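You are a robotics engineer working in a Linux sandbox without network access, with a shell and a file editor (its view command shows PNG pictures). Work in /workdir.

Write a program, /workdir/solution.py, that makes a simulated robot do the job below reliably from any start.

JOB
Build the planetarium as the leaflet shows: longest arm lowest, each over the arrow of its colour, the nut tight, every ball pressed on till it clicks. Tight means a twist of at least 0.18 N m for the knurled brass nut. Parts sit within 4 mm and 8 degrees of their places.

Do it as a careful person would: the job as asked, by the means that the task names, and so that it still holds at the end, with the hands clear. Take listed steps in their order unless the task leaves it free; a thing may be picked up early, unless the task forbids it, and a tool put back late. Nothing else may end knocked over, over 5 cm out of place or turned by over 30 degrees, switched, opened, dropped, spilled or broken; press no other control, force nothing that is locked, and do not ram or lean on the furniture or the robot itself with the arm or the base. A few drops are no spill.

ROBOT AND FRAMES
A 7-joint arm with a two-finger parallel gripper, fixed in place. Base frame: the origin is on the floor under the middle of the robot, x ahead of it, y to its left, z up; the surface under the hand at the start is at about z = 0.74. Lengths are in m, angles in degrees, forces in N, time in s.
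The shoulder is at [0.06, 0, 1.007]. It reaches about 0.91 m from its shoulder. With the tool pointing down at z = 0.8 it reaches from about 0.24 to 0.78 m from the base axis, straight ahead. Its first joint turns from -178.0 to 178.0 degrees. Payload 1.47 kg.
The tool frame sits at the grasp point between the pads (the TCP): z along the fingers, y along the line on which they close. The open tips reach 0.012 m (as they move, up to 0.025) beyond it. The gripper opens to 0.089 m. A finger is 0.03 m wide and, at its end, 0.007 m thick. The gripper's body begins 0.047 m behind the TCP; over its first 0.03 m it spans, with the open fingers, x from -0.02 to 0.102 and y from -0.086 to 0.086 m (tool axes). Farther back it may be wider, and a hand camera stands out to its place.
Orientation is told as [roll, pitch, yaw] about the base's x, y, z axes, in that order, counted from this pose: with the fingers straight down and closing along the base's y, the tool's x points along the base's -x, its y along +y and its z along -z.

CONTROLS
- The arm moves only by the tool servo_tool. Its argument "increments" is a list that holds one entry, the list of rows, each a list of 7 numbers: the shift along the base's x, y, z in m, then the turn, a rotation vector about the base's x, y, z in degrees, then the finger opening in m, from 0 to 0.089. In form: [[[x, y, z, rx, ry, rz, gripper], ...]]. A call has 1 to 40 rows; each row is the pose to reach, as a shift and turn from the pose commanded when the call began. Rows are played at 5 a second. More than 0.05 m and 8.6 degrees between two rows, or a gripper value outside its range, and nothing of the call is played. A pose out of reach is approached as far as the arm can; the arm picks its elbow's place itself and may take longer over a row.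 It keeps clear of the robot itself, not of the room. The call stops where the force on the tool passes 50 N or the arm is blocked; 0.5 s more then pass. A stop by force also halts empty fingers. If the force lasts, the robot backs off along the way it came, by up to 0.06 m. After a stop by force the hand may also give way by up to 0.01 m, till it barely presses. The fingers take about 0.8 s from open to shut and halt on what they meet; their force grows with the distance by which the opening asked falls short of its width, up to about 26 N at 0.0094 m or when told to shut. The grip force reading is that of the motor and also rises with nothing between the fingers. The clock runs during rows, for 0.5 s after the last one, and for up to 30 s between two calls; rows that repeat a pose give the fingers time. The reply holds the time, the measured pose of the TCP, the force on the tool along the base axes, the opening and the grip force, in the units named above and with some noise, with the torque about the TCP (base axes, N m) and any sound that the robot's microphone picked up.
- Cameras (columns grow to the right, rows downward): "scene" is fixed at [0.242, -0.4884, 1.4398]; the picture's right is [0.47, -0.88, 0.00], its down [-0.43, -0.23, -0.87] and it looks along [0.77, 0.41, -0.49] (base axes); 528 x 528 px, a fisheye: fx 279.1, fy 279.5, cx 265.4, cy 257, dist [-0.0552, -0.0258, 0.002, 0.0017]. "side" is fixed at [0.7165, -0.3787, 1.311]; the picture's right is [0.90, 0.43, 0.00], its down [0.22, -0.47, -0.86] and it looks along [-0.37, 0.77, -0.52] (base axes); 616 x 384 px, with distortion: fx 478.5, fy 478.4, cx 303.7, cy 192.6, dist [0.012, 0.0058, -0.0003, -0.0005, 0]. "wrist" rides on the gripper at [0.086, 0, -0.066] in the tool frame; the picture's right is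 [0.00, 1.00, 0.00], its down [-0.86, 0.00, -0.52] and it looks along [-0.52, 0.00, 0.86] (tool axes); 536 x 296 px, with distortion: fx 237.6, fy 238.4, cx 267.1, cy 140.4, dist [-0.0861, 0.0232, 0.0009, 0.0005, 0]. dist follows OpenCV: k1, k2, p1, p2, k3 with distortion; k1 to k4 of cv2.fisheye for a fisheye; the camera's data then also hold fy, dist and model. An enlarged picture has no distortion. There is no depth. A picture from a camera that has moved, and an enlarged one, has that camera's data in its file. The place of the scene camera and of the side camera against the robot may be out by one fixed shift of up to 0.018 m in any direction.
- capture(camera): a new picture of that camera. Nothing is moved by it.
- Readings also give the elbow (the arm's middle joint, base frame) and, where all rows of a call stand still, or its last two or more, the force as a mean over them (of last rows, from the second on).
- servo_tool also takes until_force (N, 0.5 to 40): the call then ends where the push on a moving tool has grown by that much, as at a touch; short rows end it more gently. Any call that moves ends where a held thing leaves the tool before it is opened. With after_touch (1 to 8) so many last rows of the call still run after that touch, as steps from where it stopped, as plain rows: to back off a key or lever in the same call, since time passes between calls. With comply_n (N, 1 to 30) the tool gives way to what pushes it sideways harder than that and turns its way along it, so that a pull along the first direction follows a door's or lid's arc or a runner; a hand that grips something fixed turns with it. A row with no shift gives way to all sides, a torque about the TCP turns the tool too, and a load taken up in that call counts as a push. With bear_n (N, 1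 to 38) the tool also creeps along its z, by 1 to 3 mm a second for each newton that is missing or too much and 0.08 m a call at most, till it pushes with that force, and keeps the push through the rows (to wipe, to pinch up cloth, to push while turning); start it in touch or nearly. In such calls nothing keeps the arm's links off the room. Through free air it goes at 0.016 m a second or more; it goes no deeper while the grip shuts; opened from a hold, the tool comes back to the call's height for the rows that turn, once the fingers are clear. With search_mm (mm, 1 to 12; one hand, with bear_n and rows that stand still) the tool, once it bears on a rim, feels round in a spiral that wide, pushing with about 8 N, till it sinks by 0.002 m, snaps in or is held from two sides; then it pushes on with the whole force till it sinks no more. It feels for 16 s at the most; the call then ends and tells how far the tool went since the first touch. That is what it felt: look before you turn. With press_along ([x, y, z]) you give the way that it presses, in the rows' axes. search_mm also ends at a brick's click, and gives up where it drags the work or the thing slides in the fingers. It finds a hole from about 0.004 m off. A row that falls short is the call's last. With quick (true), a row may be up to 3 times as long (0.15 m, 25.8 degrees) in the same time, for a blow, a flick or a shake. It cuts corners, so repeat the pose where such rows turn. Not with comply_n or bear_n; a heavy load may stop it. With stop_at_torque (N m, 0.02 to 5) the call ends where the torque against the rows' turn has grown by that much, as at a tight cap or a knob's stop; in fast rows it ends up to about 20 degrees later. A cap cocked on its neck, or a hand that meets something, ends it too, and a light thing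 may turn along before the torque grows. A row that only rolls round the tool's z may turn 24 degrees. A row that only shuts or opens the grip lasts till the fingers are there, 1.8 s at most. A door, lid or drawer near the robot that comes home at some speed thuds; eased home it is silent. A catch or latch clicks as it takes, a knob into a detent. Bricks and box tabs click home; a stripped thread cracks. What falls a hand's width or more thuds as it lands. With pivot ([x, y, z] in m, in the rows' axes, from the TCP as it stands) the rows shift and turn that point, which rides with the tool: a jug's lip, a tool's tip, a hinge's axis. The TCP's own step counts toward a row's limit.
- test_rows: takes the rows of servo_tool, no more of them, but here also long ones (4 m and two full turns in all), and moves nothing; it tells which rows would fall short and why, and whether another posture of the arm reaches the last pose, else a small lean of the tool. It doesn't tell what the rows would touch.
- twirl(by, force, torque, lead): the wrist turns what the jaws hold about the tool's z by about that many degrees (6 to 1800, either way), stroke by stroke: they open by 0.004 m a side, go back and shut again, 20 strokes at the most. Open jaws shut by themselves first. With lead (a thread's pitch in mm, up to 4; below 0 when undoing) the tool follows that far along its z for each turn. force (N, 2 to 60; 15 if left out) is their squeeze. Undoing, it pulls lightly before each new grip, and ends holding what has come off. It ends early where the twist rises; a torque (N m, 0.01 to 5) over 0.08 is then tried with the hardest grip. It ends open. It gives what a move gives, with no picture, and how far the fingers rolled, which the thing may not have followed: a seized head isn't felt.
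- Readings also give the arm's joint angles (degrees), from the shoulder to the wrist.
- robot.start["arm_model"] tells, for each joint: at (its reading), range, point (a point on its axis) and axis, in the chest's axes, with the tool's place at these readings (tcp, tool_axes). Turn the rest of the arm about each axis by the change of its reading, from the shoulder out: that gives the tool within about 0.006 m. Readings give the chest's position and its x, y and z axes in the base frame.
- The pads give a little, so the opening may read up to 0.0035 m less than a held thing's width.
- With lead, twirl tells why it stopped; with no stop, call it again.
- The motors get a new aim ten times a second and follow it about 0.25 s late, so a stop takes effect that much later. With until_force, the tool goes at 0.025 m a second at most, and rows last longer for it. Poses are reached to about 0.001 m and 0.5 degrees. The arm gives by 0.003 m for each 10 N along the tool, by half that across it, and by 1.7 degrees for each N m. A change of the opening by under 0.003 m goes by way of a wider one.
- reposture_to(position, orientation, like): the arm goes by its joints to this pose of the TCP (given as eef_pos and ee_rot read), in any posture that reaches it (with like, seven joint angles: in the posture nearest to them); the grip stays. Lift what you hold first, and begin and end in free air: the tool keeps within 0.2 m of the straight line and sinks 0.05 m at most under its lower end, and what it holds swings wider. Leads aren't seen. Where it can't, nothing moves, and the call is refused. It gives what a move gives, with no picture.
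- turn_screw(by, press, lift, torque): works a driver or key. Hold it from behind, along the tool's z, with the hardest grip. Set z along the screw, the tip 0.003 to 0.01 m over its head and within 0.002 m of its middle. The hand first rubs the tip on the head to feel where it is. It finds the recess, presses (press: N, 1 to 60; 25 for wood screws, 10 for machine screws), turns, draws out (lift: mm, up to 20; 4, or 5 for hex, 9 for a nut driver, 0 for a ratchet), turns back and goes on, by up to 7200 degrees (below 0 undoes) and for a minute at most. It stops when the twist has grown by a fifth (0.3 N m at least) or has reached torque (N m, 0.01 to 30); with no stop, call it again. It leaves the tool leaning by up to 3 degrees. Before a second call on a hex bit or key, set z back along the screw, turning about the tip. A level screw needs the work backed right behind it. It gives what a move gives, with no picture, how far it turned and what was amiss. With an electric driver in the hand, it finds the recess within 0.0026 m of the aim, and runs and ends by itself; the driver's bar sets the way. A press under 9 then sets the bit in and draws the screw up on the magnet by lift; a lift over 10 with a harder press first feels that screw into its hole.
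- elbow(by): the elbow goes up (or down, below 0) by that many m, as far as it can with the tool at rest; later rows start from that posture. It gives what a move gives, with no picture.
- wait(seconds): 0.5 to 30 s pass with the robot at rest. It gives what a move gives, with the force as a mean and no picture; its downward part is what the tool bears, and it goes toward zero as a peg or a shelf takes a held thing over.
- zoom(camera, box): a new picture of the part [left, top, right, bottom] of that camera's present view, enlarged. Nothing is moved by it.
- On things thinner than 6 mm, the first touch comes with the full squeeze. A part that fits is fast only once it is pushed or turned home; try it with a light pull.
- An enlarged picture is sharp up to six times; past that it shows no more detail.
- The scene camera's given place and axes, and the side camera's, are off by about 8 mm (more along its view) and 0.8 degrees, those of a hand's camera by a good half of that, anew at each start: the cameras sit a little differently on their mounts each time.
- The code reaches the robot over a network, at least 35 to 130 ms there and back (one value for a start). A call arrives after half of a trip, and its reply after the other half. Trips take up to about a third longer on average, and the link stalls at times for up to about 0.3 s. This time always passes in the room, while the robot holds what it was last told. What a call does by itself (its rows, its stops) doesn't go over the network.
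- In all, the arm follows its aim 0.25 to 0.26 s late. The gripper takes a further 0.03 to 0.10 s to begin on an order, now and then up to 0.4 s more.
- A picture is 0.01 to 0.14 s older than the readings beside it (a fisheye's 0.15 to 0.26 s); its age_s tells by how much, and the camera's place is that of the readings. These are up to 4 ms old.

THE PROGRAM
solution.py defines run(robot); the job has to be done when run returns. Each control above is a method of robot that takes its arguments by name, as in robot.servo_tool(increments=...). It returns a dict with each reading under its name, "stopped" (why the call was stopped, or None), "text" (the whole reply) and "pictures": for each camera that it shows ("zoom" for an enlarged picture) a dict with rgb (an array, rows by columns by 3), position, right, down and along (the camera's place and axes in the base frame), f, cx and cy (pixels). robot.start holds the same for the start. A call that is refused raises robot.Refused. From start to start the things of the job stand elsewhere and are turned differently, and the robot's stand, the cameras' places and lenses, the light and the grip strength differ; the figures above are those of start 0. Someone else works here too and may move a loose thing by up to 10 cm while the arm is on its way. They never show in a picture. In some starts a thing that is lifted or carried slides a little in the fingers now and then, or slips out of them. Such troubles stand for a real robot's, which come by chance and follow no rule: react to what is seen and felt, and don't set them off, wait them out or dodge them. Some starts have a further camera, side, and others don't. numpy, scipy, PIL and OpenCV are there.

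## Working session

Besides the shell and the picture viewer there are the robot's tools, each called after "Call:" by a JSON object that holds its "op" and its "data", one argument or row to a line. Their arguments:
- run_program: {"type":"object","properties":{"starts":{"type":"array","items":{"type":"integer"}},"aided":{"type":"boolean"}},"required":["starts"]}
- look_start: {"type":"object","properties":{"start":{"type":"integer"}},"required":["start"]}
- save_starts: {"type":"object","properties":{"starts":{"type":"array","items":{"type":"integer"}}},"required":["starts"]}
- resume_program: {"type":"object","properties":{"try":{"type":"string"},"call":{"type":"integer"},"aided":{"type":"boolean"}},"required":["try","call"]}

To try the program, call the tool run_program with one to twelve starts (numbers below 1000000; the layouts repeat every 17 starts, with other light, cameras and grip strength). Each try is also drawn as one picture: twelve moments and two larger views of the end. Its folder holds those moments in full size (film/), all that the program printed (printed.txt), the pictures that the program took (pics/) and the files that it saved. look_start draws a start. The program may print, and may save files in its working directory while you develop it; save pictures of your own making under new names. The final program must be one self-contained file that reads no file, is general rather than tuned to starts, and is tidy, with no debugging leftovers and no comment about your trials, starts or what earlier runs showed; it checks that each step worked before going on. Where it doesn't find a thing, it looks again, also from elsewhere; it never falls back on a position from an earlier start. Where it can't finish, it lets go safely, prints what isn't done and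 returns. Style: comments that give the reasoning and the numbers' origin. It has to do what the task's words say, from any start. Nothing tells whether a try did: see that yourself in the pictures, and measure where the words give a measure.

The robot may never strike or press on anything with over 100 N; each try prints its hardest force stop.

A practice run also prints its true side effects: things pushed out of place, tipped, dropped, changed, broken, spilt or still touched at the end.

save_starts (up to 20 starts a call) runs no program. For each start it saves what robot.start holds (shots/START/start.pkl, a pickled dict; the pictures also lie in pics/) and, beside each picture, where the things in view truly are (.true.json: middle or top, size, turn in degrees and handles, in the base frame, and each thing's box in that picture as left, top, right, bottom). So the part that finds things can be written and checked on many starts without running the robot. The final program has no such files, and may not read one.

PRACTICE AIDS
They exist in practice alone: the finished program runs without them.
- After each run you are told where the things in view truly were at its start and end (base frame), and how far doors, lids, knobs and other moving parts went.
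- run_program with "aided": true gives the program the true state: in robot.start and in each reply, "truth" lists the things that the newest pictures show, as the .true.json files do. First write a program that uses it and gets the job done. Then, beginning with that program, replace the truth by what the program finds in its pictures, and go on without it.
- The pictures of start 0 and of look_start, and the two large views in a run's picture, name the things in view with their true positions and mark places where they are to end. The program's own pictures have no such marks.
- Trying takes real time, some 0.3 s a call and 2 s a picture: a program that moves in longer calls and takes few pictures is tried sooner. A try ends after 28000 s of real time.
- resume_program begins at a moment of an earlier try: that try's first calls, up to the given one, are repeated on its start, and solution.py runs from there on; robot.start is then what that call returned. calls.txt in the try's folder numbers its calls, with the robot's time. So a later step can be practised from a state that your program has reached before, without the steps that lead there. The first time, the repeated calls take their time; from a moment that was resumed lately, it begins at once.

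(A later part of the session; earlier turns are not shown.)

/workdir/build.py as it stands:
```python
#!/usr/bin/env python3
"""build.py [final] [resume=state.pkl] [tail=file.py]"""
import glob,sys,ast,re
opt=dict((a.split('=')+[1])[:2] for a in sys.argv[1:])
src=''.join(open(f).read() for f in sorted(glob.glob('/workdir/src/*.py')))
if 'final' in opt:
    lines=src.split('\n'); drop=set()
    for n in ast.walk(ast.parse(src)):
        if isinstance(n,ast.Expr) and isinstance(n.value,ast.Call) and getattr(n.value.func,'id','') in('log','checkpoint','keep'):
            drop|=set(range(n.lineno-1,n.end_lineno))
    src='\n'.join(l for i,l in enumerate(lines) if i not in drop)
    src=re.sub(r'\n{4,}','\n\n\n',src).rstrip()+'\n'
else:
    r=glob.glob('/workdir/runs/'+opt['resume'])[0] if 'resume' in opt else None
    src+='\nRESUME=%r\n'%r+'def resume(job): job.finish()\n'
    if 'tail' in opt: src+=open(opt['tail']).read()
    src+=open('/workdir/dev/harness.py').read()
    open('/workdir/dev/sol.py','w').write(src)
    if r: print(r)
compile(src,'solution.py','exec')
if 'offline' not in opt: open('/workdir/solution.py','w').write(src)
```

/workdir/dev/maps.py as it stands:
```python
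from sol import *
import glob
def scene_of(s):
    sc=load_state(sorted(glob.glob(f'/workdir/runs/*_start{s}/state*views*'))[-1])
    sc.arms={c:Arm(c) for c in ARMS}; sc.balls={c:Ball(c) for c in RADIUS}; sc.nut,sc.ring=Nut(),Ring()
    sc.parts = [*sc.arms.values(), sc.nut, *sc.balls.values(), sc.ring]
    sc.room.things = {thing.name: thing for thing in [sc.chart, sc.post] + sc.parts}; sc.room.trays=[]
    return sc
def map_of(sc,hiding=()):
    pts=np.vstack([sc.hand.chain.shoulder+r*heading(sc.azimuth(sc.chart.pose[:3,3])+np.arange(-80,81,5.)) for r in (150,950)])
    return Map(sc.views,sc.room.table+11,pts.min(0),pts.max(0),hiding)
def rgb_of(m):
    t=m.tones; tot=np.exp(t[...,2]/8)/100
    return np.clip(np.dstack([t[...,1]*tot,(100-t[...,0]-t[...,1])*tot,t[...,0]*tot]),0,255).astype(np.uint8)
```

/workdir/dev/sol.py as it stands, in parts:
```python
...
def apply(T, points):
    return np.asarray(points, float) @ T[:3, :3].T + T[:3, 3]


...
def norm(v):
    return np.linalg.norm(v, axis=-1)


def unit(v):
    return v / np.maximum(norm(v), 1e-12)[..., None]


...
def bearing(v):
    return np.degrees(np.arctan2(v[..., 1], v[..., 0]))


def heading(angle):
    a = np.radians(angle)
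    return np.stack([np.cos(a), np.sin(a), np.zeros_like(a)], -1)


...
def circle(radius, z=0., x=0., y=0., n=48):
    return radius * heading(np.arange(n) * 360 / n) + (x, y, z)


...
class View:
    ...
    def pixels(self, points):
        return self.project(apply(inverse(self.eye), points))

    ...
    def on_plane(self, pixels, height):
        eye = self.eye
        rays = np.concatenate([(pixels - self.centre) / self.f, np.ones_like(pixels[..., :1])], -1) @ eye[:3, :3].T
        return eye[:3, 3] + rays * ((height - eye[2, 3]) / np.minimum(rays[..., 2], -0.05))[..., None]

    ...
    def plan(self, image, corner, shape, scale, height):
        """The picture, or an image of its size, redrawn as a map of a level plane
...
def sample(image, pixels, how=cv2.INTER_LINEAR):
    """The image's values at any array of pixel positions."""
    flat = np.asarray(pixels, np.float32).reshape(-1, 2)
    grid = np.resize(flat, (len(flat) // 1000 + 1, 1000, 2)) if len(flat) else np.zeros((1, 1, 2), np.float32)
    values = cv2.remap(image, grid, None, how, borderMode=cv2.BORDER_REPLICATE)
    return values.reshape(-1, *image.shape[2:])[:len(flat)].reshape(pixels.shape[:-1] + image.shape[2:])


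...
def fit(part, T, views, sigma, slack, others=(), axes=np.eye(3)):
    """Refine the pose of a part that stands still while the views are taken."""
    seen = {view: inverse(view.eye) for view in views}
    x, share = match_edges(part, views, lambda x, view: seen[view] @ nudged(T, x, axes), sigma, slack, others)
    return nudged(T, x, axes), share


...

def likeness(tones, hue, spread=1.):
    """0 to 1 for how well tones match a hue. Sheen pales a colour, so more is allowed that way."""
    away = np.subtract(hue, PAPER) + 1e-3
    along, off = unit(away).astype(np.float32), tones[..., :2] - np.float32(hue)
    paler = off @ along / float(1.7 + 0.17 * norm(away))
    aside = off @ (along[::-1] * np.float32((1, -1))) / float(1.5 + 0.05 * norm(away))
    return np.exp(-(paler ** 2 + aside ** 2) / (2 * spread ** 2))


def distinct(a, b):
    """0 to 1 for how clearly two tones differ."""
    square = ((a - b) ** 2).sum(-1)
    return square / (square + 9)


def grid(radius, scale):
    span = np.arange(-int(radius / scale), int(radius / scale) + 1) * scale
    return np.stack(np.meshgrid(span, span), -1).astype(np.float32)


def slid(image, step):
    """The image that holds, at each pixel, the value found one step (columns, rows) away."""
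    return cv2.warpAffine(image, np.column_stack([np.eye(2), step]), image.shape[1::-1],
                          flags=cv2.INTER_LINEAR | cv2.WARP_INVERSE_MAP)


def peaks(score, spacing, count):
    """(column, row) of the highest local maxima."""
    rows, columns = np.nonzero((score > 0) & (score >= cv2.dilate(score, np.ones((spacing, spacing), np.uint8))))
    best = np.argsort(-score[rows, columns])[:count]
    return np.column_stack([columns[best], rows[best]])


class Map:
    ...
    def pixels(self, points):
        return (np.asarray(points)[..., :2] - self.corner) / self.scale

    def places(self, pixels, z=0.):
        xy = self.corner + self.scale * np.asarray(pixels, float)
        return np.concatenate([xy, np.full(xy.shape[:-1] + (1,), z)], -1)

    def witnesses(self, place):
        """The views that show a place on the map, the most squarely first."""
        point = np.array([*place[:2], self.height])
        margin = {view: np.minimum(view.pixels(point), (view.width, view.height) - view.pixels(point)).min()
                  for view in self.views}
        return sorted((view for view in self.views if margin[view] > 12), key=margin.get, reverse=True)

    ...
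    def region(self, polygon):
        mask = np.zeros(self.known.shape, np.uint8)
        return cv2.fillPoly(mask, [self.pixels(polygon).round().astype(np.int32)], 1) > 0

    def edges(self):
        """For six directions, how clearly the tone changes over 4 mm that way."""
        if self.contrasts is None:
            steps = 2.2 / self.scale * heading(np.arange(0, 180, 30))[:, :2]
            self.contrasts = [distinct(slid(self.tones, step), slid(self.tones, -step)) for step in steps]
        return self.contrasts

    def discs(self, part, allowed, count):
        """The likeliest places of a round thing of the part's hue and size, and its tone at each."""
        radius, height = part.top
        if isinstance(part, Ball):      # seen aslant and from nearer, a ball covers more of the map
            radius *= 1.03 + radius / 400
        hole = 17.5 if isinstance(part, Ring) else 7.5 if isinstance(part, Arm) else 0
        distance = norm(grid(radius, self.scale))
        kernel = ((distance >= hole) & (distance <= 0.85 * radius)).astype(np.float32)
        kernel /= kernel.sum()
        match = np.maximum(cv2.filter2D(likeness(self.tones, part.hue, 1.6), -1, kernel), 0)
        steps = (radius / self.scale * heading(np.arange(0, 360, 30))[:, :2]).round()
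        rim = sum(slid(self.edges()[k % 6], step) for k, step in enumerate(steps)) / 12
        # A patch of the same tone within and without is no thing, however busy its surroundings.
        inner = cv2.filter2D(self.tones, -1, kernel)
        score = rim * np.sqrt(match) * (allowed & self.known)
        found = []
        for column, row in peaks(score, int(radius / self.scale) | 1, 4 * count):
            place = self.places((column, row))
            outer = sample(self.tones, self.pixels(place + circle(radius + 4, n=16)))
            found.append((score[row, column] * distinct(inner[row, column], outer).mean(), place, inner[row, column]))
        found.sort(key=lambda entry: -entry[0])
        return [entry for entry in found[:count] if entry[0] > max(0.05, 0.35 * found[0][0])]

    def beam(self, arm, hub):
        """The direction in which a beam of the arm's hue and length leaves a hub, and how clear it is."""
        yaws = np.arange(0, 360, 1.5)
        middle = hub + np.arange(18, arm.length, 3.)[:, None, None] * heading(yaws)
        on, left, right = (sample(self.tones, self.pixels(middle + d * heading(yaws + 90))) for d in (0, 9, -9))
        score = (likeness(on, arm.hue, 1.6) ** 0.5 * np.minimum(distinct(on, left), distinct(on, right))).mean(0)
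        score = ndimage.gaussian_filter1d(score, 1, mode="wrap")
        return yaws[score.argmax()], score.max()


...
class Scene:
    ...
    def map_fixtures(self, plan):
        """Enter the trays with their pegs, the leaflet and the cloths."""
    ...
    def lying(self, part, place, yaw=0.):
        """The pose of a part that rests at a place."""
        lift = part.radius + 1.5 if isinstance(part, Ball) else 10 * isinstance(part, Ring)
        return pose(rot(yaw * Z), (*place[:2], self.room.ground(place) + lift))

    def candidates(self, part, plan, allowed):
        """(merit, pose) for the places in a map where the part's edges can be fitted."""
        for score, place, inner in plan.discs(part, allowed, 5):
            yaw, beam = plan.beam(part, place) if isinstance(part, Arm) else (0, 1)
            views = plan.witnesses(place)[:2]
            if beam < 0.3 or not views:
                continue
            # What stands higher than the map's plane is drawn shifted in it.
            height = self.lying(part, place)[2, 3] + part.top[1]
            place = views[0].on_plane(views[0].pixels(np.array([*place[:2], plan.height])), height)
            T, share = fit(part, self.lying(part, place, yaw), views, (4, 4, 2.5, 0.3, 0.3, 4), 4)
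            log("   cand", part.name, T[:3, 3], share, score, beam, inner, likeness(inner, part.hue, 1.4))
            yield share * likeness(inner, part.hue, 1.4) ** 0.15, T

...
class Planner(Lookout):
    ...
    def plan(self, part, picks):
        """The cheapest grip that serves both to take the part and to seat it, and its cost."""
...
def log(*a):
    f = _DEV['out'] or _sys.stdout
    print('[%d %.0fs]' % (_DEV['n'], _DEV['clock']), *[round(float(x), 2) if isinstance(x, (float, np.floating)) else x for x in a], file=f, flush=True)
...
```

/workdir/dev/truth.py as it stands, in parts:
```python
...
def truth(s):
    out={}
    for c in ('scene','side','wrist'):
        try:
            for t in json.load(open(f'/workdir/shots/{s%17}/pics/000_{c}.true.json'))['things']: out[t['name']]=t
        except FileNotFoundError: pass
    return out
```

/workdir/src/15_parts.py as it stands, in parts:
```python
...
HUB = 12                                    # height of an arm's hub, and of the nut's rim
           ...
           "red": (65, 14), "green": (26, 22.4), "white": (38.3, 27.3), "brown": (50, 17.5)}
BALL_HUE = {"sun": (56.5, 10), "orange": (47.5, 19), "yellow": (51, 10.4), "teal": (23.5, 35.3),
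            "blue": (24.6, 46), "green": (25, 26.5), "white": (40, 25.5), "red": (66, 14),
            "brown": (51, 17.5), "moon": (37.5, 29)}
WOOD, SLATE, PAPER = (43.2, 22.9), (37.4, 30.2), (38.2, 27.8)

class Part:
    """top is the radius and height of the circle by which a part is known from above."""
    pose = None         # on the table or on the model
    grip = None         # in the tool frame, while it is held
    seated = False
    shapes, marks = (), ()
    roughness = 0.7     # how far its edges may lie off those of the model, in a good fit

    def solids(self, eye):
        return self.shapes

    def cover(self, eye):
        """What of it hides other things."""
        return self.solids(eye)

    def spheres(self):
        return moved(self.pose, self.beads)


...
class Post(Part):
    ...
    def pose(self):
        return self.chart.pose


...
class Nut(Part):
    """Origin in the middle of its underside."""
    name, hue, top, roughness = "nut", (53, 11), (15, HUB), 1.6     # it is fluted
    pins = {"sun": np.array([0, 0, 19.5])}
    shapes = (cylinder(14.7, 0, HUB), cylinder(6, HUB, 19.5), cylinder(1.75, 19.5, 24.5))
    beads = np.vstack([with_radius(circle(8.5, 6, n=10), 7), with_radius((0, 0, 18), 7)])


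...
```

View /workdir/v/a.png

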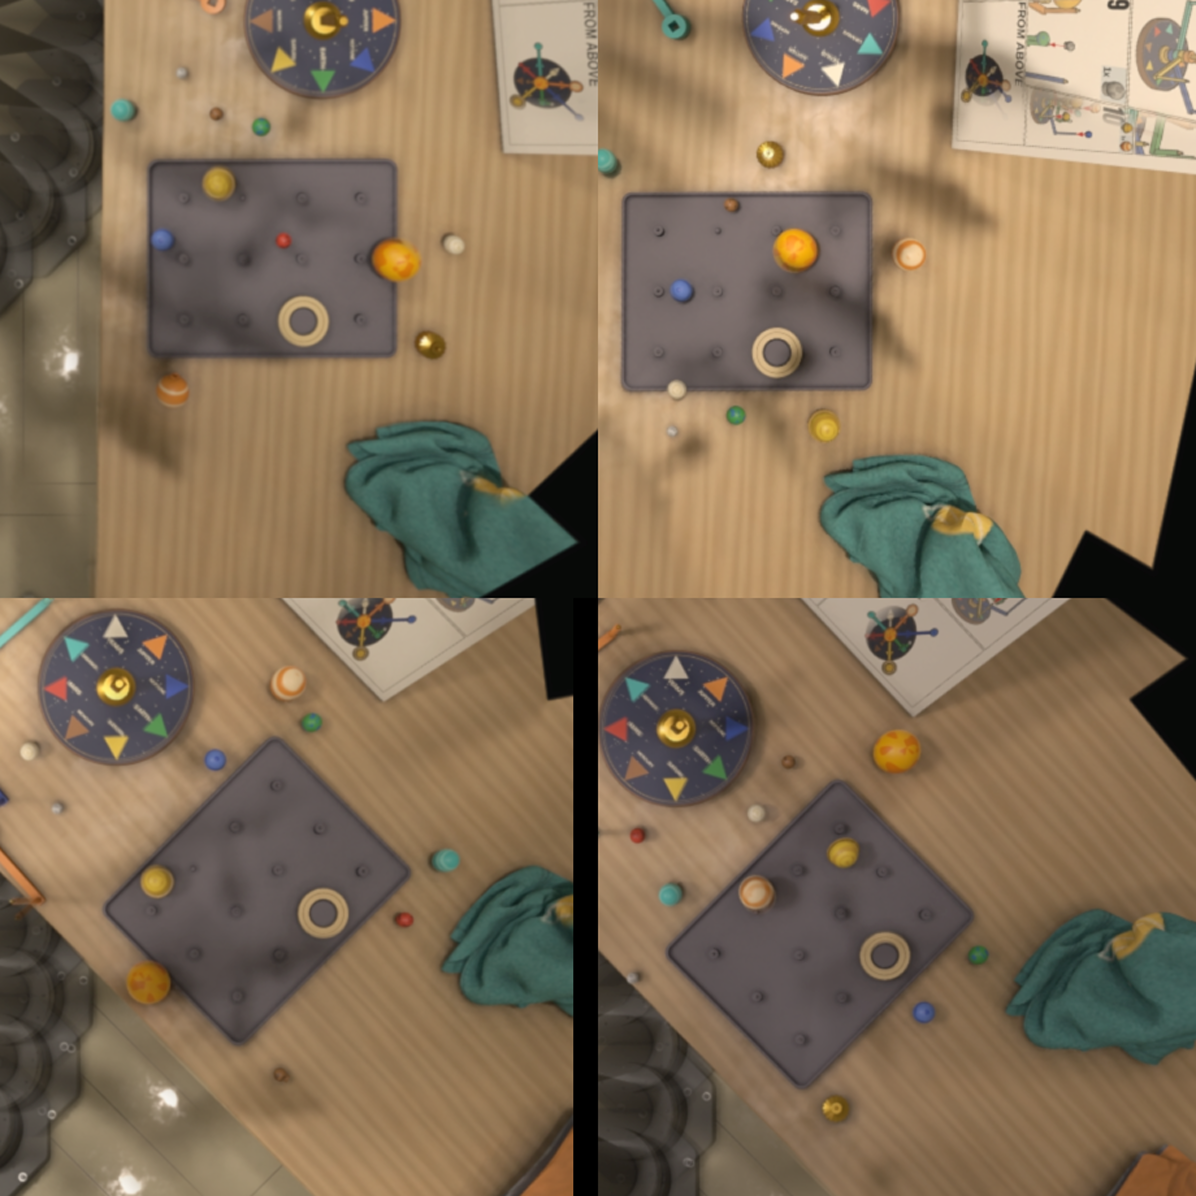

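```bash
cd /workdir && python3 - <<'E'
p='src/15_parts.py'; s=open(p).read()
a=s.index('BALL_HUE = '); b=s.index('WOOD, SLATE')
s=s[:a]+'''# The balls are patterned, so each has a range of hues.
BALL_HUE = {"sun": ((56, 10), (61, 5)), "orange": ((45, 21), (57.5, 11)), "yellow": ((50.3, 12), (52, 10)),
            "teal": ((25.5, 34), (20, 37)), "blue": ((26.5, 43), (24.4, 46.5)), "green": ((23, 36), (27, 21)),
            "white": ((39.3, 26.5), (41, 24.5)), "red": ((61, 16.5), (67.5, 12.2)),
            "brown": ((48.8, 19.2), (52, 16)), "moon": ((37.8, 28.7), (36.5, 30.2))}
'''+s[b:]
s=s.replace('"nut", (53, 11), (15, HUB)','"nut", ((51.3, 12), (55, 7.6)), (15, HUB)')
open(p,'w').write(s)

p='src/45_map.py'; s=open(p).read()
a=s.index('def likeness'); b=s.index('def distinct')
s=s[:a]+'''def likeness(tones, hue, spread=1.):
    """0 to 1 for how well tones match a hue or a range of hues. Sheen pales a colour,
    so more is allowed that way."""
    ends = np.float32(hue).reshape(-1, 2)
    span, away = ends[-1] - ends[0], ends.mean(0) - np.float32(PAPER) + 1e-3
    off, along = tones[..., :2] - ends[0], unit(away)
    if span.any():
        off -= np.clip(off @ span / (span @ span), 0, 1)[..., None] * span
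    paler = off @ along / float(1.7 + 0.17 * norm(away))
    aside = off @ (along[::-1] * np.float32((1, -1))) / float(1.5 + 0.05 * norm(away))
    return np.exp(-(paler ** 2 + aside ** 2) / (2 * spread ** 2))


'''+s[b:]
a=s.index('    def discs(self'); b=s.index('    def beam(self')
s=s[:a]+'''    def footprint(self, spheres, margin):
        mask = np.zeros(self.known.shape, np.uint8)
        for (column, row), radius in zip(self.pixels(spheres).round().astype(int), spheres[:, 3]):
            cv2.circle(mask, (int(column), int(row)), int((radius + margin) / self.scale), 1, -1)
        return mask > 0

    def discs(self, part, ground, allowed, count):
        """The likeliest places of a round thing of the part's hue and size, with their scores.
        ground masks what such a thing may stand on, allowed where its middle may be."""
        radius = part.top[0]
        if isinstance(part, Ball):      # seen aslant and from nearer, a ball covers more of the map
            radius *= 1.03 + radius / 400
        hole = 17.5 if isinstance(part, Ring) else 7.5 if isinstance(part, Arm) else 0
        distance = norm(grid(radius, self.scale))
        kernel = ((distance >= hole) & (distance <= 0.85 * radius)).astype(np.float32)
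        match = cv2.filter2D(likeness(self.tones, part.hue, 1.3), -1, kernel / kernel.sum())
        steps = (radius / self.scale * heading(np.arange(0, 360, 30))[:, :2]).round()
        rim = sum(slid(self.edges()[k % 6], step) for k, step in enumerate(steps)) / 12
        score = rim * np.sqrt(np.maximum(match, 0)) * allowed
        found = []
        for column, row in peaks(score, int(radius / self.scale) | 1, 6 * count):
            place = self.places((column, row))
            inner = sample(self.tones, self.pixels(place + circle((hole + 1.4 * radius) / 2.2, n=16)))
            round_about = self.pixels(place + circle(radius + 6, n=16))
            stands_out = distinct(inner[:, None], sample(self.tones, round_about)).mean()
            standing = sample(ground.astype(np.float32), round_about).mean()
            found.append((score[row, column] * stands_out * min(1, 0.1 + 1.4 * standing), place))
        found.sort(key=lambda entry: -entry[0])
        return [entry for entry in found[:count] if entry[0] > max(0.06, 0.4 * found[0][0])]

'''+s[b:]
open(p,'w').write(s)

p='src/50_survey.py'; s=open(p).read()
a=s.index('    def candidates(self')
s=s[:a]+'''    def candidates(self, part, plan, ground, allowed):
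        """(merit, pose) for the places in a map where the part's edges can be fitted, the best first."""
        found = []
        for score, place in plan.discs(part, ground, allowed, 4):
            yaw, beam = plan.beam(part, place) if isinstance(part, Arm) else (0, 1)
            views = plan.witnesses(place)[:2]
            if beam < 0.3 or not views or (found and score < max(merit for merit, _ in found) ** 2):
                continue
            # What stands higher than the map's plane is drawn shifted in it.
            height = self.lying(part, place)[2, 3] + part.top[1]
            place = views[0].on_plane(views[0].pixels(np.array([*place[:2], plan.height])), height)
            T, share = fit(part, self.lying(part, place, yaw), views, (4, 4, 1.5, 0.3, 0.3, 4 * isinstance(part, Arm) + 0.1), 4)
            log("   cand", part.name, T[:3, 3], share, score, beam)
            found.append((np.sqrt(share * score), T))
        return sorted((entry for entry in found if entry[0] > 0.25), key=lambda entry: -entry[0])

    def locate(self, parts, plan):
        """Give each of the parts its leads: the poses at which the map may show it. The best
        becomes its pose. Arms, then large things go first, so that no small thing is taken for a piece of them."""
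        ground = likeness(plan.tones, WOOD, 1.3) > 0.35
        for tray in self.room.trays:
            ground |= plan.region(apply(tray.pose, tray.marks[0] * (1.03, 1.03, 1)))
        allowed = cv2.blur((ground & plan.known).astype(np.float32), (50, 50)) > 0.25
        allowed &= cv2.erode(plan.known.astype(np.uint8), np.ones((7, 7), np.uint8)) > 0
        for thing in self.room.things.values():
            if thing.pose is not None and thing not in parts and not thing.seated and not isinstance(thing, Tray):
                allowed &= ~plan.footprint(thing.spheres()[thing.spheres()[:, 2] < self.room.table + 45], 3)
        for part in sorted(parts, key=lambda part: (not isinstance(part, Arm), -part.top[0])):
            found = self.candidates(part, plan, ground, allowed & ~plan.footprint(part.ruled_out, 0))
            part.leads = [T for _, T in found]
            if found:
                part.pose, part.merit, part.oriented = part.leads.pop(0), found[0][0], False
                log("found", part.name, part.pose[:3, 3], bearing(part.pose[:3, 0]), part.merit, [round(float(m), 2) for m, _ in found[1:]])
                if part.merit > 0.55:
                    allowed &= ~plan.footprint(part.spheres(), 3)
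'''
open(p,'w').write(s)
p='src/15_parts.py'; s=open(p).read()
s=s.replace('''    shapes, marks = (), ()
''','''    merit, leads = 0., ()           # how well a map showed it, and where else it may be
    ruled_out = np.empty((0, 4))    # spheres in which a close look did not find it
    shapes, marks = (), ()
''')
open(p,'w').write(s)
E
python3 build.py offline; cd dev; cat > det.py <<'E'
from maps import *
from truth import truth
import sol,sys,time
for s in map(int,sys.argv[1:]):
    L=[]; sol.log=lambda *a:L.append(a)
    sc=scene_of(s); t=time.time(); sc.map_fixtures(map_of(sc)); t1=time.time()-t
    m=map_of(sc,[sc.room.things['leaflet']]); sc.locate(sc.parts,m); T=truth(s); im=rgb_of(m)
    print(s,'%.1f %.1fs'%(t1,time.time()-t),end=' ')
    alt={a[1]:a[-1] for a in L if isinstance(a[0],str) and a[0]=='found'}; out=[]
    for p in sc.parts:
        t=T.get(p.name.replace(' arm',' planet arm').replace('ring','flat planet ring'))
        if p.pose is None: out.append('MISSING %s'%p.name); continue
        c=apply(p.pose,((p.length-9)/2,10*(p.colour=='green'),0)) if isinstance(p,Arm) else p.pose[:3,3]
        e=norm(c[:2]-1000*np.array(t['centre'][:2])) if t else 0
        if e>3 or p.merit<.7 or max(alt[p.name]+[0])>p.merit-.15: out.append('%s%s e%.0f %.2f%s'%(p.name[:3],p.name.partition(' ')[2][:1].upper(),e,p.merit,alt[p.name][:1] or ''))
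        u=m.pixels(p.pose[:3,3]).round().astype(int); cv2.circle(im,tuple(map(int,u)),int(p.top[0]/m.scale+4),(255,0,255),1)
    im=im[::-1].copy()
    for p in sc.parts:
        if p.pose is not None: u=m.pixels(p.pose[:3,3]).round().astype(int); cv2.putText(im,p.name[:6],(int(u[0])+12,int(len(im)-u[1])-8),0,.4,(0,255,255),1)
    cv2.imwrite(f'../v/det{s}.png',im); print('  ',' | '.join(out))
E
python3 det.py 17 18 19 20 21 > /tmp/a.txt & python3 det.py 22 23 24 25 27; wait; cat /tmp/a.txt
```

```text
22 5.8 13.8s    bluA e0 0.67 | whiA e0 0.67 | broA e656 0.36[0.33] | oraP e306 0.62[0.58] | yelP e318 0.54[0.4] | moo e0 0.62[0.57]
23 6.0 12.7s    oraP e5 0.49[0.43] | moo e0 0.63[0.59]
24 5.3 12.7s    oraA e1 0.65[0.36] | broA e10 0.41 | nut e0 0.47[0.45] | oraP e268 0.69 | yelP e337 0.63 | whiP e0 0.58[0.51] | moo e0 0.59[0.59]
25 4.5 12.3s    broA e0 0.67 | oraP e2 0.53[0.51] | yelP e2 0.69[0.54] | whiP e0 0.65[0.45]
27 6.0 14.1s    whiP e0 0.47[0.47]
17 5.5 15.0s    nut e0 0.48[0.33] | oraP e271 0.64[0.63] | yelP e81 0.66[0.65] | whiP e0 0.55[0.5] | moo e0 0.69[0.53]
18 5.8 12.6s    broA e0 0.69 | oraP e255 0.51[0.41]
19 3.9 11.6s    oraA e0 0.66 | whiA e0 0.66 | oraP e243 0.72[0.64] | yelP e302 0.54[0.49] | moo e0 0.62[0.57]
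20 4.7 11.7s    oraP e218 0.62[0.56] | yelP e317 0.52[0.51] | moo e0 0.61[0.59]
21 5.4 13.5s    whiA e1 0.68 | oraP e0 0.59[0.53] | moo e0 0.70[0.65]
```

```bash
cd /workdir && python3 - <<'E'
p='src/45_map.py'; s=open(p).read()
s=s.replace("likeness(self.tones, part.hue, 1.3), -1, kernel","likeness(self.tones, part.hue, 1.1), -1, kernel")
s=s.replace("found.append((score[row, column] * stands_out * min(1, 0.1 + 1.4 * standing), place))","found.append((score[row, column] * match[row, column] ** 0.5 * stands_out * min(1, 0.1 + 1.4 * standing), place))")
s=s.replace("max(0.06, 0.4 * found[0][0])","max(0.04, 0.3 * found[0][0])")
open(p,'w').write(s)
p='src/50_survey.py'; s=open(p).read()
a=s.index('    def locate(self')
s=s[:a]+'''    def locate(self, parts, plan):
        """Give each of the parts its best place in the map, the surest first and no place twice,
        and its other places as leads. Parts that find no place keep their poses."""
        ground = likeness(plan.tones, WOOD, 1.3) > 0.35
        for tray in self.room.trays:
            ground |= plan.region(apply(tray.pose, tray.marks[0] * (1.03, 1.03, 1)))
        allowed = cv2.blur((ground & plan.known).astype(np.float32), (50, 50)) > 0.25
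        allowed &= cv2.erode(plan.known.astype(np.uint8), np.ones((7, 7), np.uint8)) > 0
        for thing in self.room.things.values():
            if thing.pose is not None and thing not in parts and not thing.seated:
                allowed &= ~plan.footprint(thing.spheres()[thing.spheres()[:, 2] < self.room.table + 45], 1)
        # The second round looks again for those whose likeliest places were all other things.
        parts = list(parts)
        for least in (0.55, 0.25):
            found = [(merit, part, T) for part in parts
                     for merit, T in self.candidates(part, plan, ground, allowed & ~plan.footprint(part.ruled_out, 0))]
            for merit, part, T in sorted(found, key=lambda entry: -entry[0]):
                if not sample(allowed.astype(np.uint8), plan.pixels(T[:3, 3]), cv2.INTER_NEAREST):
                    continue
                if part not in parts:
                    part.leads.append(T)
                    log("lead", part.name, merit, T[:3, 3])
                elif merit > least:
                    part.pose, part.merit, part.leads, part.oriented = T, merit, [], False
                    parts.remove(part)
                    log("found", part.name, T[:3, 3], bearing(T[:3, 0]), merit)
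                    if merit > 0.45:
                        allowed &= ~plan.footprint(part.spheres(), 3)
        return parts
'''
s=s.replace("score < max(merit for merit, _ in found) ** 2","score < 0.6 * max(merit for merit, _ in found) ** 2")
open(p,'w').write(s)
p='dev/det.py'; s=open(p).read()
s=s.replace("alt={a[1]:a[-1] for a in L if isinstance(a[0],str) and a[0]=='found'}","alt={p.name:[round(float(a[2]),2) for a in L if isinstance(a[0],str) and a[0]=='lead' and a[1]==p.name] for p in sc.parts}")
s=s.replace("p.merit<.7","p.merit<.6")
open(p,'w').write(s)
E
python3 build.py offline; cd dev; python3 det.py 17 18 19 20 21 > /tmp/a.txt & python3 det.py 22 23 24 25 27; wait; cat /tmp/a.txt
```

```text
22 6.0 16.1s    bluA e0 0.54 | broA e1 0.41 | oraP e1 0.57 | yelP e3 0.77 | moo e0 0.61[0.59] | MISSING ring
23 6.2 16.3s    oraP e5 0.48[0.26] | moo e0 0.62[0.58] | MISSING ring
24 5.4 17.2s    oraA e1 0.58[0.28] | broA e10 0.40 | oraP e1 0.43[0.3] | whiP e0 0.58[0.5] | moo e0 0.59[0.58] | rin e424 0.25
25 6.2 17.4s    oraP e2 0.51[0.32] | MISSING ring
27 5.8 16.3s    whiP e0 0.46[0.42] | MISSING ring
17 5.6 15.8s    oraA e378 0.46 | broA e406 0.71[0.7] | whiP e0 0.55[0.31] | MISSING ring
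18 5.3 15.0s    oraP e3 0.40[0.32] | MISSING ring
19 4.9 14.4s    oraA e0 0.53 | broA e0 0.66[0.63] | moo e0 0.61[0.57] | MISSING ring
20 5.7 15.9s    broA e0 0.77[0.71] | oraP e2 0.54[0.33] | moo e0 0.61[0.57] | MISSING ring
21 6.1 16.8s    nut e0 0.39[0.27] | oraP e0 0.58 | MISSING ring
```

```bash
cd /workdir && ls && wc -l src/*.py dev/*.py && cat build.py && cat src/00_head.py src/10_geometry.py src/15_parts.py
```

```text
build.py
dev
pics
runs
shots
solution.py
src
start0
v
     7 src/00_head.py
   122 src/10_geometry.py
   166 src/15_parts.py
   197 src/20_robot.py
   153 src/30_room.py
   268 src/40_camera.py
   162 src/45_map.py
   221 src/50_survey.py
    82 src/55_look.py
   158 src/60_grasp.py
   108 src/70_job.py
     7 src/90_run.py
    31 dev/balls.py
    57 dev/cal0.py
    20 dev/det.py
    91 dev/harness.py
    14 dev/maps.py
    47 dev/meas.py
    22 dev/mont.py
    11 dev/plan0.py
    19 dev/plan1.py
    22 dev/show.py
  1745 dev/sol.py
    14 dev/t.py
     9 dev/t2.py
    15 dev/tail.py
     8 dev/truth.py
    69 dev/x0.py
  3845 total
#!/usr/bin/env python3
"""build.py [final] [resume=state.pkl] [tail=file.py]"""
import glob,sys,ast,re
opt=dict((a.split('=')+[1])[:2] for a in sys.argv[1:])
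src=''.join(open(f).read() for f in sorted(glob.glob('/workdir/src/*.py')))
if 'final' in opt:
    lines=src.split('\n'); drop=set()
    for n in ast.walk(ast.parse(src)):
        if isinstance(n,ast.Expr) and isinstance(n.value,ast.Call) and getattr(n.value.func,'id','') in('log','checkpoint','keep'):
            drop|=set(range(n.lineno-1,n.end_lineno))
    src='\n'.join(l for i,l in enumerate(lines) if i not in drop)
    src=re.sub(r'\n{4,}','\n\n\n',src).rstrip()+'\n'
else:
    r=glob.glob('/workdir/runs/'+opt['resume'])[0] if 'resume' in opt else None
    src+='\nRESUME=%r\n'%r+'def resume(job): job.finish()\n'
    if 'tail' in opt: src+=open(opt['tail']).read()
    src+=open('/workdir/dev/harness.py').read()
    open('/workdir/dev/sol.py','w').write(src)
    if r: print(r)
compile(src,'solution.py','exec')
if 'offline' not in opt: open('/workdir/solution.py','w').write(src)
"""Builds the planetarium in the order of its leaflet.

Everything is found with the hand camera. Its mounting error is first measured on the
star chart's arrows. A sweep over the table then gives a map of the parts and of what is
in the way. Each part is looked at again just before it is gripped, measured in the hand,
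and brought down on its place with a limit on the force.
"""
import cv2
import numpy as np
from scipy import ndimage
from scipy.spatial.transform import Rotation

X, Y, Z = np.eye(3)


class Trouble(Exception):
    """A step did not work out; the message says which."""


# ------------------------------------------------------------------ geometry
# Lengths are in mm and angles in degrees; poses are 4 x 4 matrices.

def rot(vector):
    return Rotation.from_rotvec(np.radians(vector)).as_matrix()


def rotvec(matrix):
    return np.degrees(Rotation.from_matrix(matrix).as_rotvec())


def pose(turn=np.eye(3), place=(0, 0, 0)):
    T = np.eye(4)
    T[:3, :3], T[:3, 3] = turn, place
    return T


def inverse(T):
    return pose(T[:3, :3].T, -T[:3, :3].T @ T[:3, 3])


def apply(T, points):
    return np.asarray(points, float) @ T[:3, :3].T + T[:3, 3]


def shifted(T, by):
    return pose(T[:3, :3], T[:3, 3] + by)


def norm(v):
    return np.linalg.norm(v, axis=-1)


def unit(v):
    return v / np.maximum(norm(v), 1e-12)[..., None]


def wrap(angle):
    return (angle + 180) % 360 - 180


def bearing(v):
    return np.degrees(np.arctan2(v[..., 1], v[..., 0]))


def heading(angle):
    a = np.radians(angle)
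    return np.stack([np.cos(a), np.sin(a), np.zeros_like(a)], -1)


def angle_between(a, b):
    return np.degrees(np.arccos(np.clip((unit(a) * unit(b)).sum(-1), -1, 1)))


def tilt_of(T):
    return angle_between(T[:3, 2], Z)


def swing(a, b):
    """The shortest turn that takes direction a to direction b."""
    axis = np.cross(a, b)
    if norm(axis) < 1e-9:
        axis = np.cross(a, X if abs(unit(a)[0]) < 0.9 else Y)
    return rot(unit(axis) * angle_between(a, b))


def apart(A, B):
    """Distance and angle between two poses."""
    return norm(A[:3, 3] - B[:3, 3]), norm(rotvec(B[:3, :3] @ A[:3, :3].T))


def between(A, B, share):
    turn = rot(share * rotvec(B[:3, :3] @ A[:3, :3].T)) @ A[:3, :3]
    return pose(turn, A[:3, 3] + share * (B[:3, 3] - A[:3, 3]))


def pointing_down(yaw, lean=0):
    """Tool axes with the camera on the side opposite to yaw. A positive lean swings
    the hand away from its camera's side, so that the camera looks more steeply down."""
    return rot(yaw * Z) @ rot(lean * Y) @ np.diag([-1., 1., -1.])


def circle(radius, z=0., x=0., y=0., n=48):
    return radius * heading(np.arange(n) * 360 / n) + (x, y, z)


def cylinder(radius, low, high, x=0., y=0.):
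    return np.vstack([circle(radius, low, x, y), circle(radius, high, x, y)])


def corners(x0, x1, y0, y1, z0, z1):
    return np.array([[x, y, z] for x in (x0, x1) for y in (y0, y1) for z in (z0, z1)], float)


def beads(a, b, radius, spacing=None):
    """A rod as a row of spheres (x, y, z, radius), for clearance sums."""
    a, b = np.asarray(a, float), np.asarray(b, float)
    n = int(np.ceil(norm(b - a) / (spacing or radius))) + 1
    return with_radius(np.linspace(a, b, n), radius)


def with_radius(points, radius):
    points = np.atleast_2d(points)
    return np.column_stack([points, np.full(len(points), radius)])


def moved(T, spheres):
    return np.column_stack([apply(T, spheres[:, :3]), spheres[:, 3]])



# ------------------------------------------------------------------ the kit
# Sizes were measured in enlarged pictures. A part has solids (convex point sets, whose
# outlines show in a picture), marks (polygons on its faces) and beads (for clearance).

ARMS = ("blue", "teal", "yellow", "orange", "red", "green", "white", "brown")   # longest first
ARROWS = ("green", "blue", "orange", "white", "teal", "red", "brown", "yellow")  # anticlockwise
RADIUS = {"sun": 24, "orange": 19, "yellow": 16, "teal": 13, "blue": 12.5, "green": 11,
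          "white": 10.5, "red": 9, "brown": 8, "moon": 6.5}
CHART, COLLAR, POST_TOP = 18, 34, 138.5     # heights over the table
HUB = 12                                    # height of an arm's hub, and of the nut's rim
TRAY_FLOOR, TRAY_RIM = 6, 8.5

# A hue is the red and the blue share of a colour, in per cent; shadows hardly change it.
# These were measured with the white balance that gives the arrows the hues listed here.
ARROW_HUE = {"green": (27.7, 23.6), "blue": (23.6, 48.7), "orange": (54.6, 14), "white": (38, 27.6),
             "teal": (21.5, 36), "red": (60.3, 17.4), "brown": (48, 19.8), "yellow": (48.4, 13)}
ARM_HUE = {"blue": (25, 47), "teal": (24.5, 35), "yellow": (49, 12.7), "orange": (54, 15),
           "red": (65, 14), "green": (26, 22.4), "white": (38.3, 27.3), "brown": (50, 17.5)}
# The balls are patterned, so each has a range of hues.
BALL_HUE = {"sun": ((56, 10), (61, 5)), "orange": ((45, 21), (57.5, 11)), "yellow": ((50.3, 12), (52, 10)),
            "teal": ((25.5, 34), (20, 37)), "blue": ((26.5, 43), (24.4, 46.5)), "green": ((23, 36), (27, 21)),
            "white": ((39.3, 26.5), (41, 24.5)), "red": ((61, 16.5), (67.5, 12.2)),
            "brown": ((48.8, 19.2), (52, 16)), "moon": ((37.8, 28.7), (36.5, 30.2))}
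WOOD, SLATE, PAPER = (43.2, 22.9), (37.4, 30.2), (38.2, 27.8)


class Part:
    """top is the radius and height of the circle by which a part is known from above."""
    pose = None         # on the table or on the model
    grip = None         # in the tool frame, while it is held
    seated = False
    merit, leads = 0., ()           # how well a map showed it, and where else it may be
    ruled_out = np.empty((0, 4))    # spheres in which a close look did not find it
    shapes, marks = (), ()
    roughness = 0.7     # how far its edges may lie off those of the model, in a good fit

    def solids(self, eye):
        return self.shapes

    def cover(self, eye):
        """What of it hides other things."""
        return self.solids(eye)

    def spheres(self):
        return moved(self.pose, self.beads)


class Chart(Part):
    """The base: origin on the table under the post, x towards the green arrow."""
    name = "star chart"
    arrow = np.array([[56.96, -14.27, CHART], [83.26, 0, CHART], [56.96, 14.27, CHART]])
    beads = with_radius(np.vstack([circle(r, 7, n=r // 2) for r in (22, 37, 52, 67, 80)]), 12)

    def __init__(self):
        self.marks = [self.arrow @ rot(45 * k * Z).T for k in range(8)]


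class Post(Part):
    name = "post"
    shapes = (cylinder(22, CHART, 26), cylinder(14, CHART, COLLAR),
              corners(-5, 5, -5, 5, COLLAR, 126.4), cylinder(4, 126, POST_TOP))
    beads = np.vstack([beads((0, 0, COLLAR), (0, 0, 123), 7, 4), beads((0, 0, 128), (0, 0, POST_TOP - 3), 4),
                       with_radius(circle(13, 24, n=10), 10)])

    def __init__(self, chart):
        self.chart = chart

    @property
    def pose(self):
        return self.chart.pose


class Arm(Part):
    """Origin in the middle of the hub's underside, x along the beam."""

    def __init__(self, colour):
        self.name, self.colour, self.level = colour + " arm", colour, ARMS.index(colour)
        self.length, self.hue, self.top = 146 - 15 * self.level, ARM_HUE[colour], (14, HUB)
        self.arrow = 45 * ARROWS.index(colour)
        # The risers bring all planets' pins to one height. A pin is given by its foot.
        self.pins = {colour: np.array([self.length, 0, 100. - HUB * self.level])}
        hub, beam = cylinder(14, 0, HUB), corners(10, self.length + 5, -5, 5, 1, 7)
        self.shapes = [hub, beam]
        self.beads = [with_radius(circle(8, 6, n=10), 6.5), beads((14, 0, 4), (self.length + 1, 0, 4), 5.3, 4)]
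        if colour == "green":
            self.pins["moon"] = np.array([self.length, 29, 44.])
            self.shapes.append(corners(self.length - 5, self.length + 5, 0, 34, 1, 7))
            self.beads.append(beads((self.length, 0, 4), (self.length, 30, 4), 5.3, 4))
        for x, y, z in self.pins.values():
            self.shapes += [cylinder(3.5, 7, z, x, y),
                            np.vstack([cylinder(1.75, z, z + 4.8, x, y), circle(0.8, z + 6, x, y)])]
            self.beads.append(beads((x, y, 7), (x, y, z + 3), 3.8))
        self.beads = np.vstack(self.beads)
        # The square hole is cut so that the arm points along its arrow.
        self.marks = [circle(5.2 * 2 ** 0.5, HUB, n=4) @ rot((45 - self.arrow) * Z).T]


class Nut(Part):
    """Origin in the middle of its underside."""
    name, hue, top, roughness = "nut", ((51.3, 12), (55, 7.6)), (15, HUB), 1.6     # it is fluted
    pins = {"sun": np.array([0, 0, 19.5])}
    shapes = (cylinder(14.7, 0, HUB), cylinder(6, HUB, 19.5), cylinder(1.75, 19.5, 24.5))
    beads = np.vstack([with_radius(circle(8.5, 6, n=10), 7), with_radius((0, 0, 18), 7)])


class Ring(Part):
    """Origin in the middle of its underside."""
    name, hue, top = "ring", (43, 22.5), (28, 4)
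    shapes = (cylinder(28, 0, 4),)
    marks = (circle(16.5, 4),)
    beads = with_radius(circle(24, 2, n=30), 4.5)


class Ball(Part):
    """Origin at the centre; the stub with the hole points along -z, once that has been seen."""
    oriented = False

    def __init__(self, colour):
        self.colour, self.radius, self.hue = colour, RADIUS[colour], BALL_HUE[colour]
        self.top = (self.radius, 0)
        self.name = colour if colour in ("sun", "moon") else colour + " planet"
        self.depth = np.sqrt(self.radius ** 2 - 25) + 4     # from the centre to the stub's end
        self.shapes = [cylinder(5, -self.depth, 4 - self.depth)]
        self.beads = np.array([[0, 0, 0, self.radius], [0, 0, 4 - self.depth, 5]])
        self.flange = []
        if colour == "yellow":                              # has a flange for the ring
            self.flange = [(18.5, 4, 60, -2)]
            self.shapes.append(cylinder(18.5, -5, -3))
            self.top = (17.5, 0)
            self.beads = np.vstack([self.beads, with_radius(circle(15.5, -4, n=16), 3)])

    def solids(self, eye):
        share = (self.radius / norm(eye)) ** 2
        limb = circle(self.radius * np.sqrt(1 - share), n=72) @ swing(Z, eye).T + share * eye
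        return [limb] + self.shapes * self.oriented


class Tray(Part):
    """A shallow tray; origin on the table under its middle, x along its longer side."""

    def __init__(self, name, width, pegs):
        self.name, self.half = name, np.array([145, width / 2])
        x, y = self.half
        self.marks = [np.array([[-x, -y, 8], [x, -y, 8], [x, y, 8], [-x, y, 8]])]
        self.beads = np.reshape([[(x, y, 8, 6.5), (x, y, 17, 2.5)] for x, y in pegs], (-1, 4))


class Leaflet(Part):
    """Origin in the middle of its lower edge; it leans back along y."""
    name = "leaflet"
    slope = np.array([0, np.cos(np.radians(62)), np.sin(np.radians(62))])
    marks = (np.array([-205 * X, 205 * X, 205 * X + 300 * slope, -205 * X + 300 * slope]),)
    beads = with_radius(np.arange(-210, 211, 15)[:, None] * X + 12 * np.cross(slope, X), 15)
    beads = (beads + np.outer(np.arange(10, 311, 15), [*slope, 0])[:, None]).reshape(-1, 4)

    def cover(self, eye):
        return [self.marks[0] * (1.06, 1, 1)]


class Cloth(Part):
    pose = np.eye(4)

    def __init__(self, name, spheres):
        self.name, self.beads = name, spheres
```

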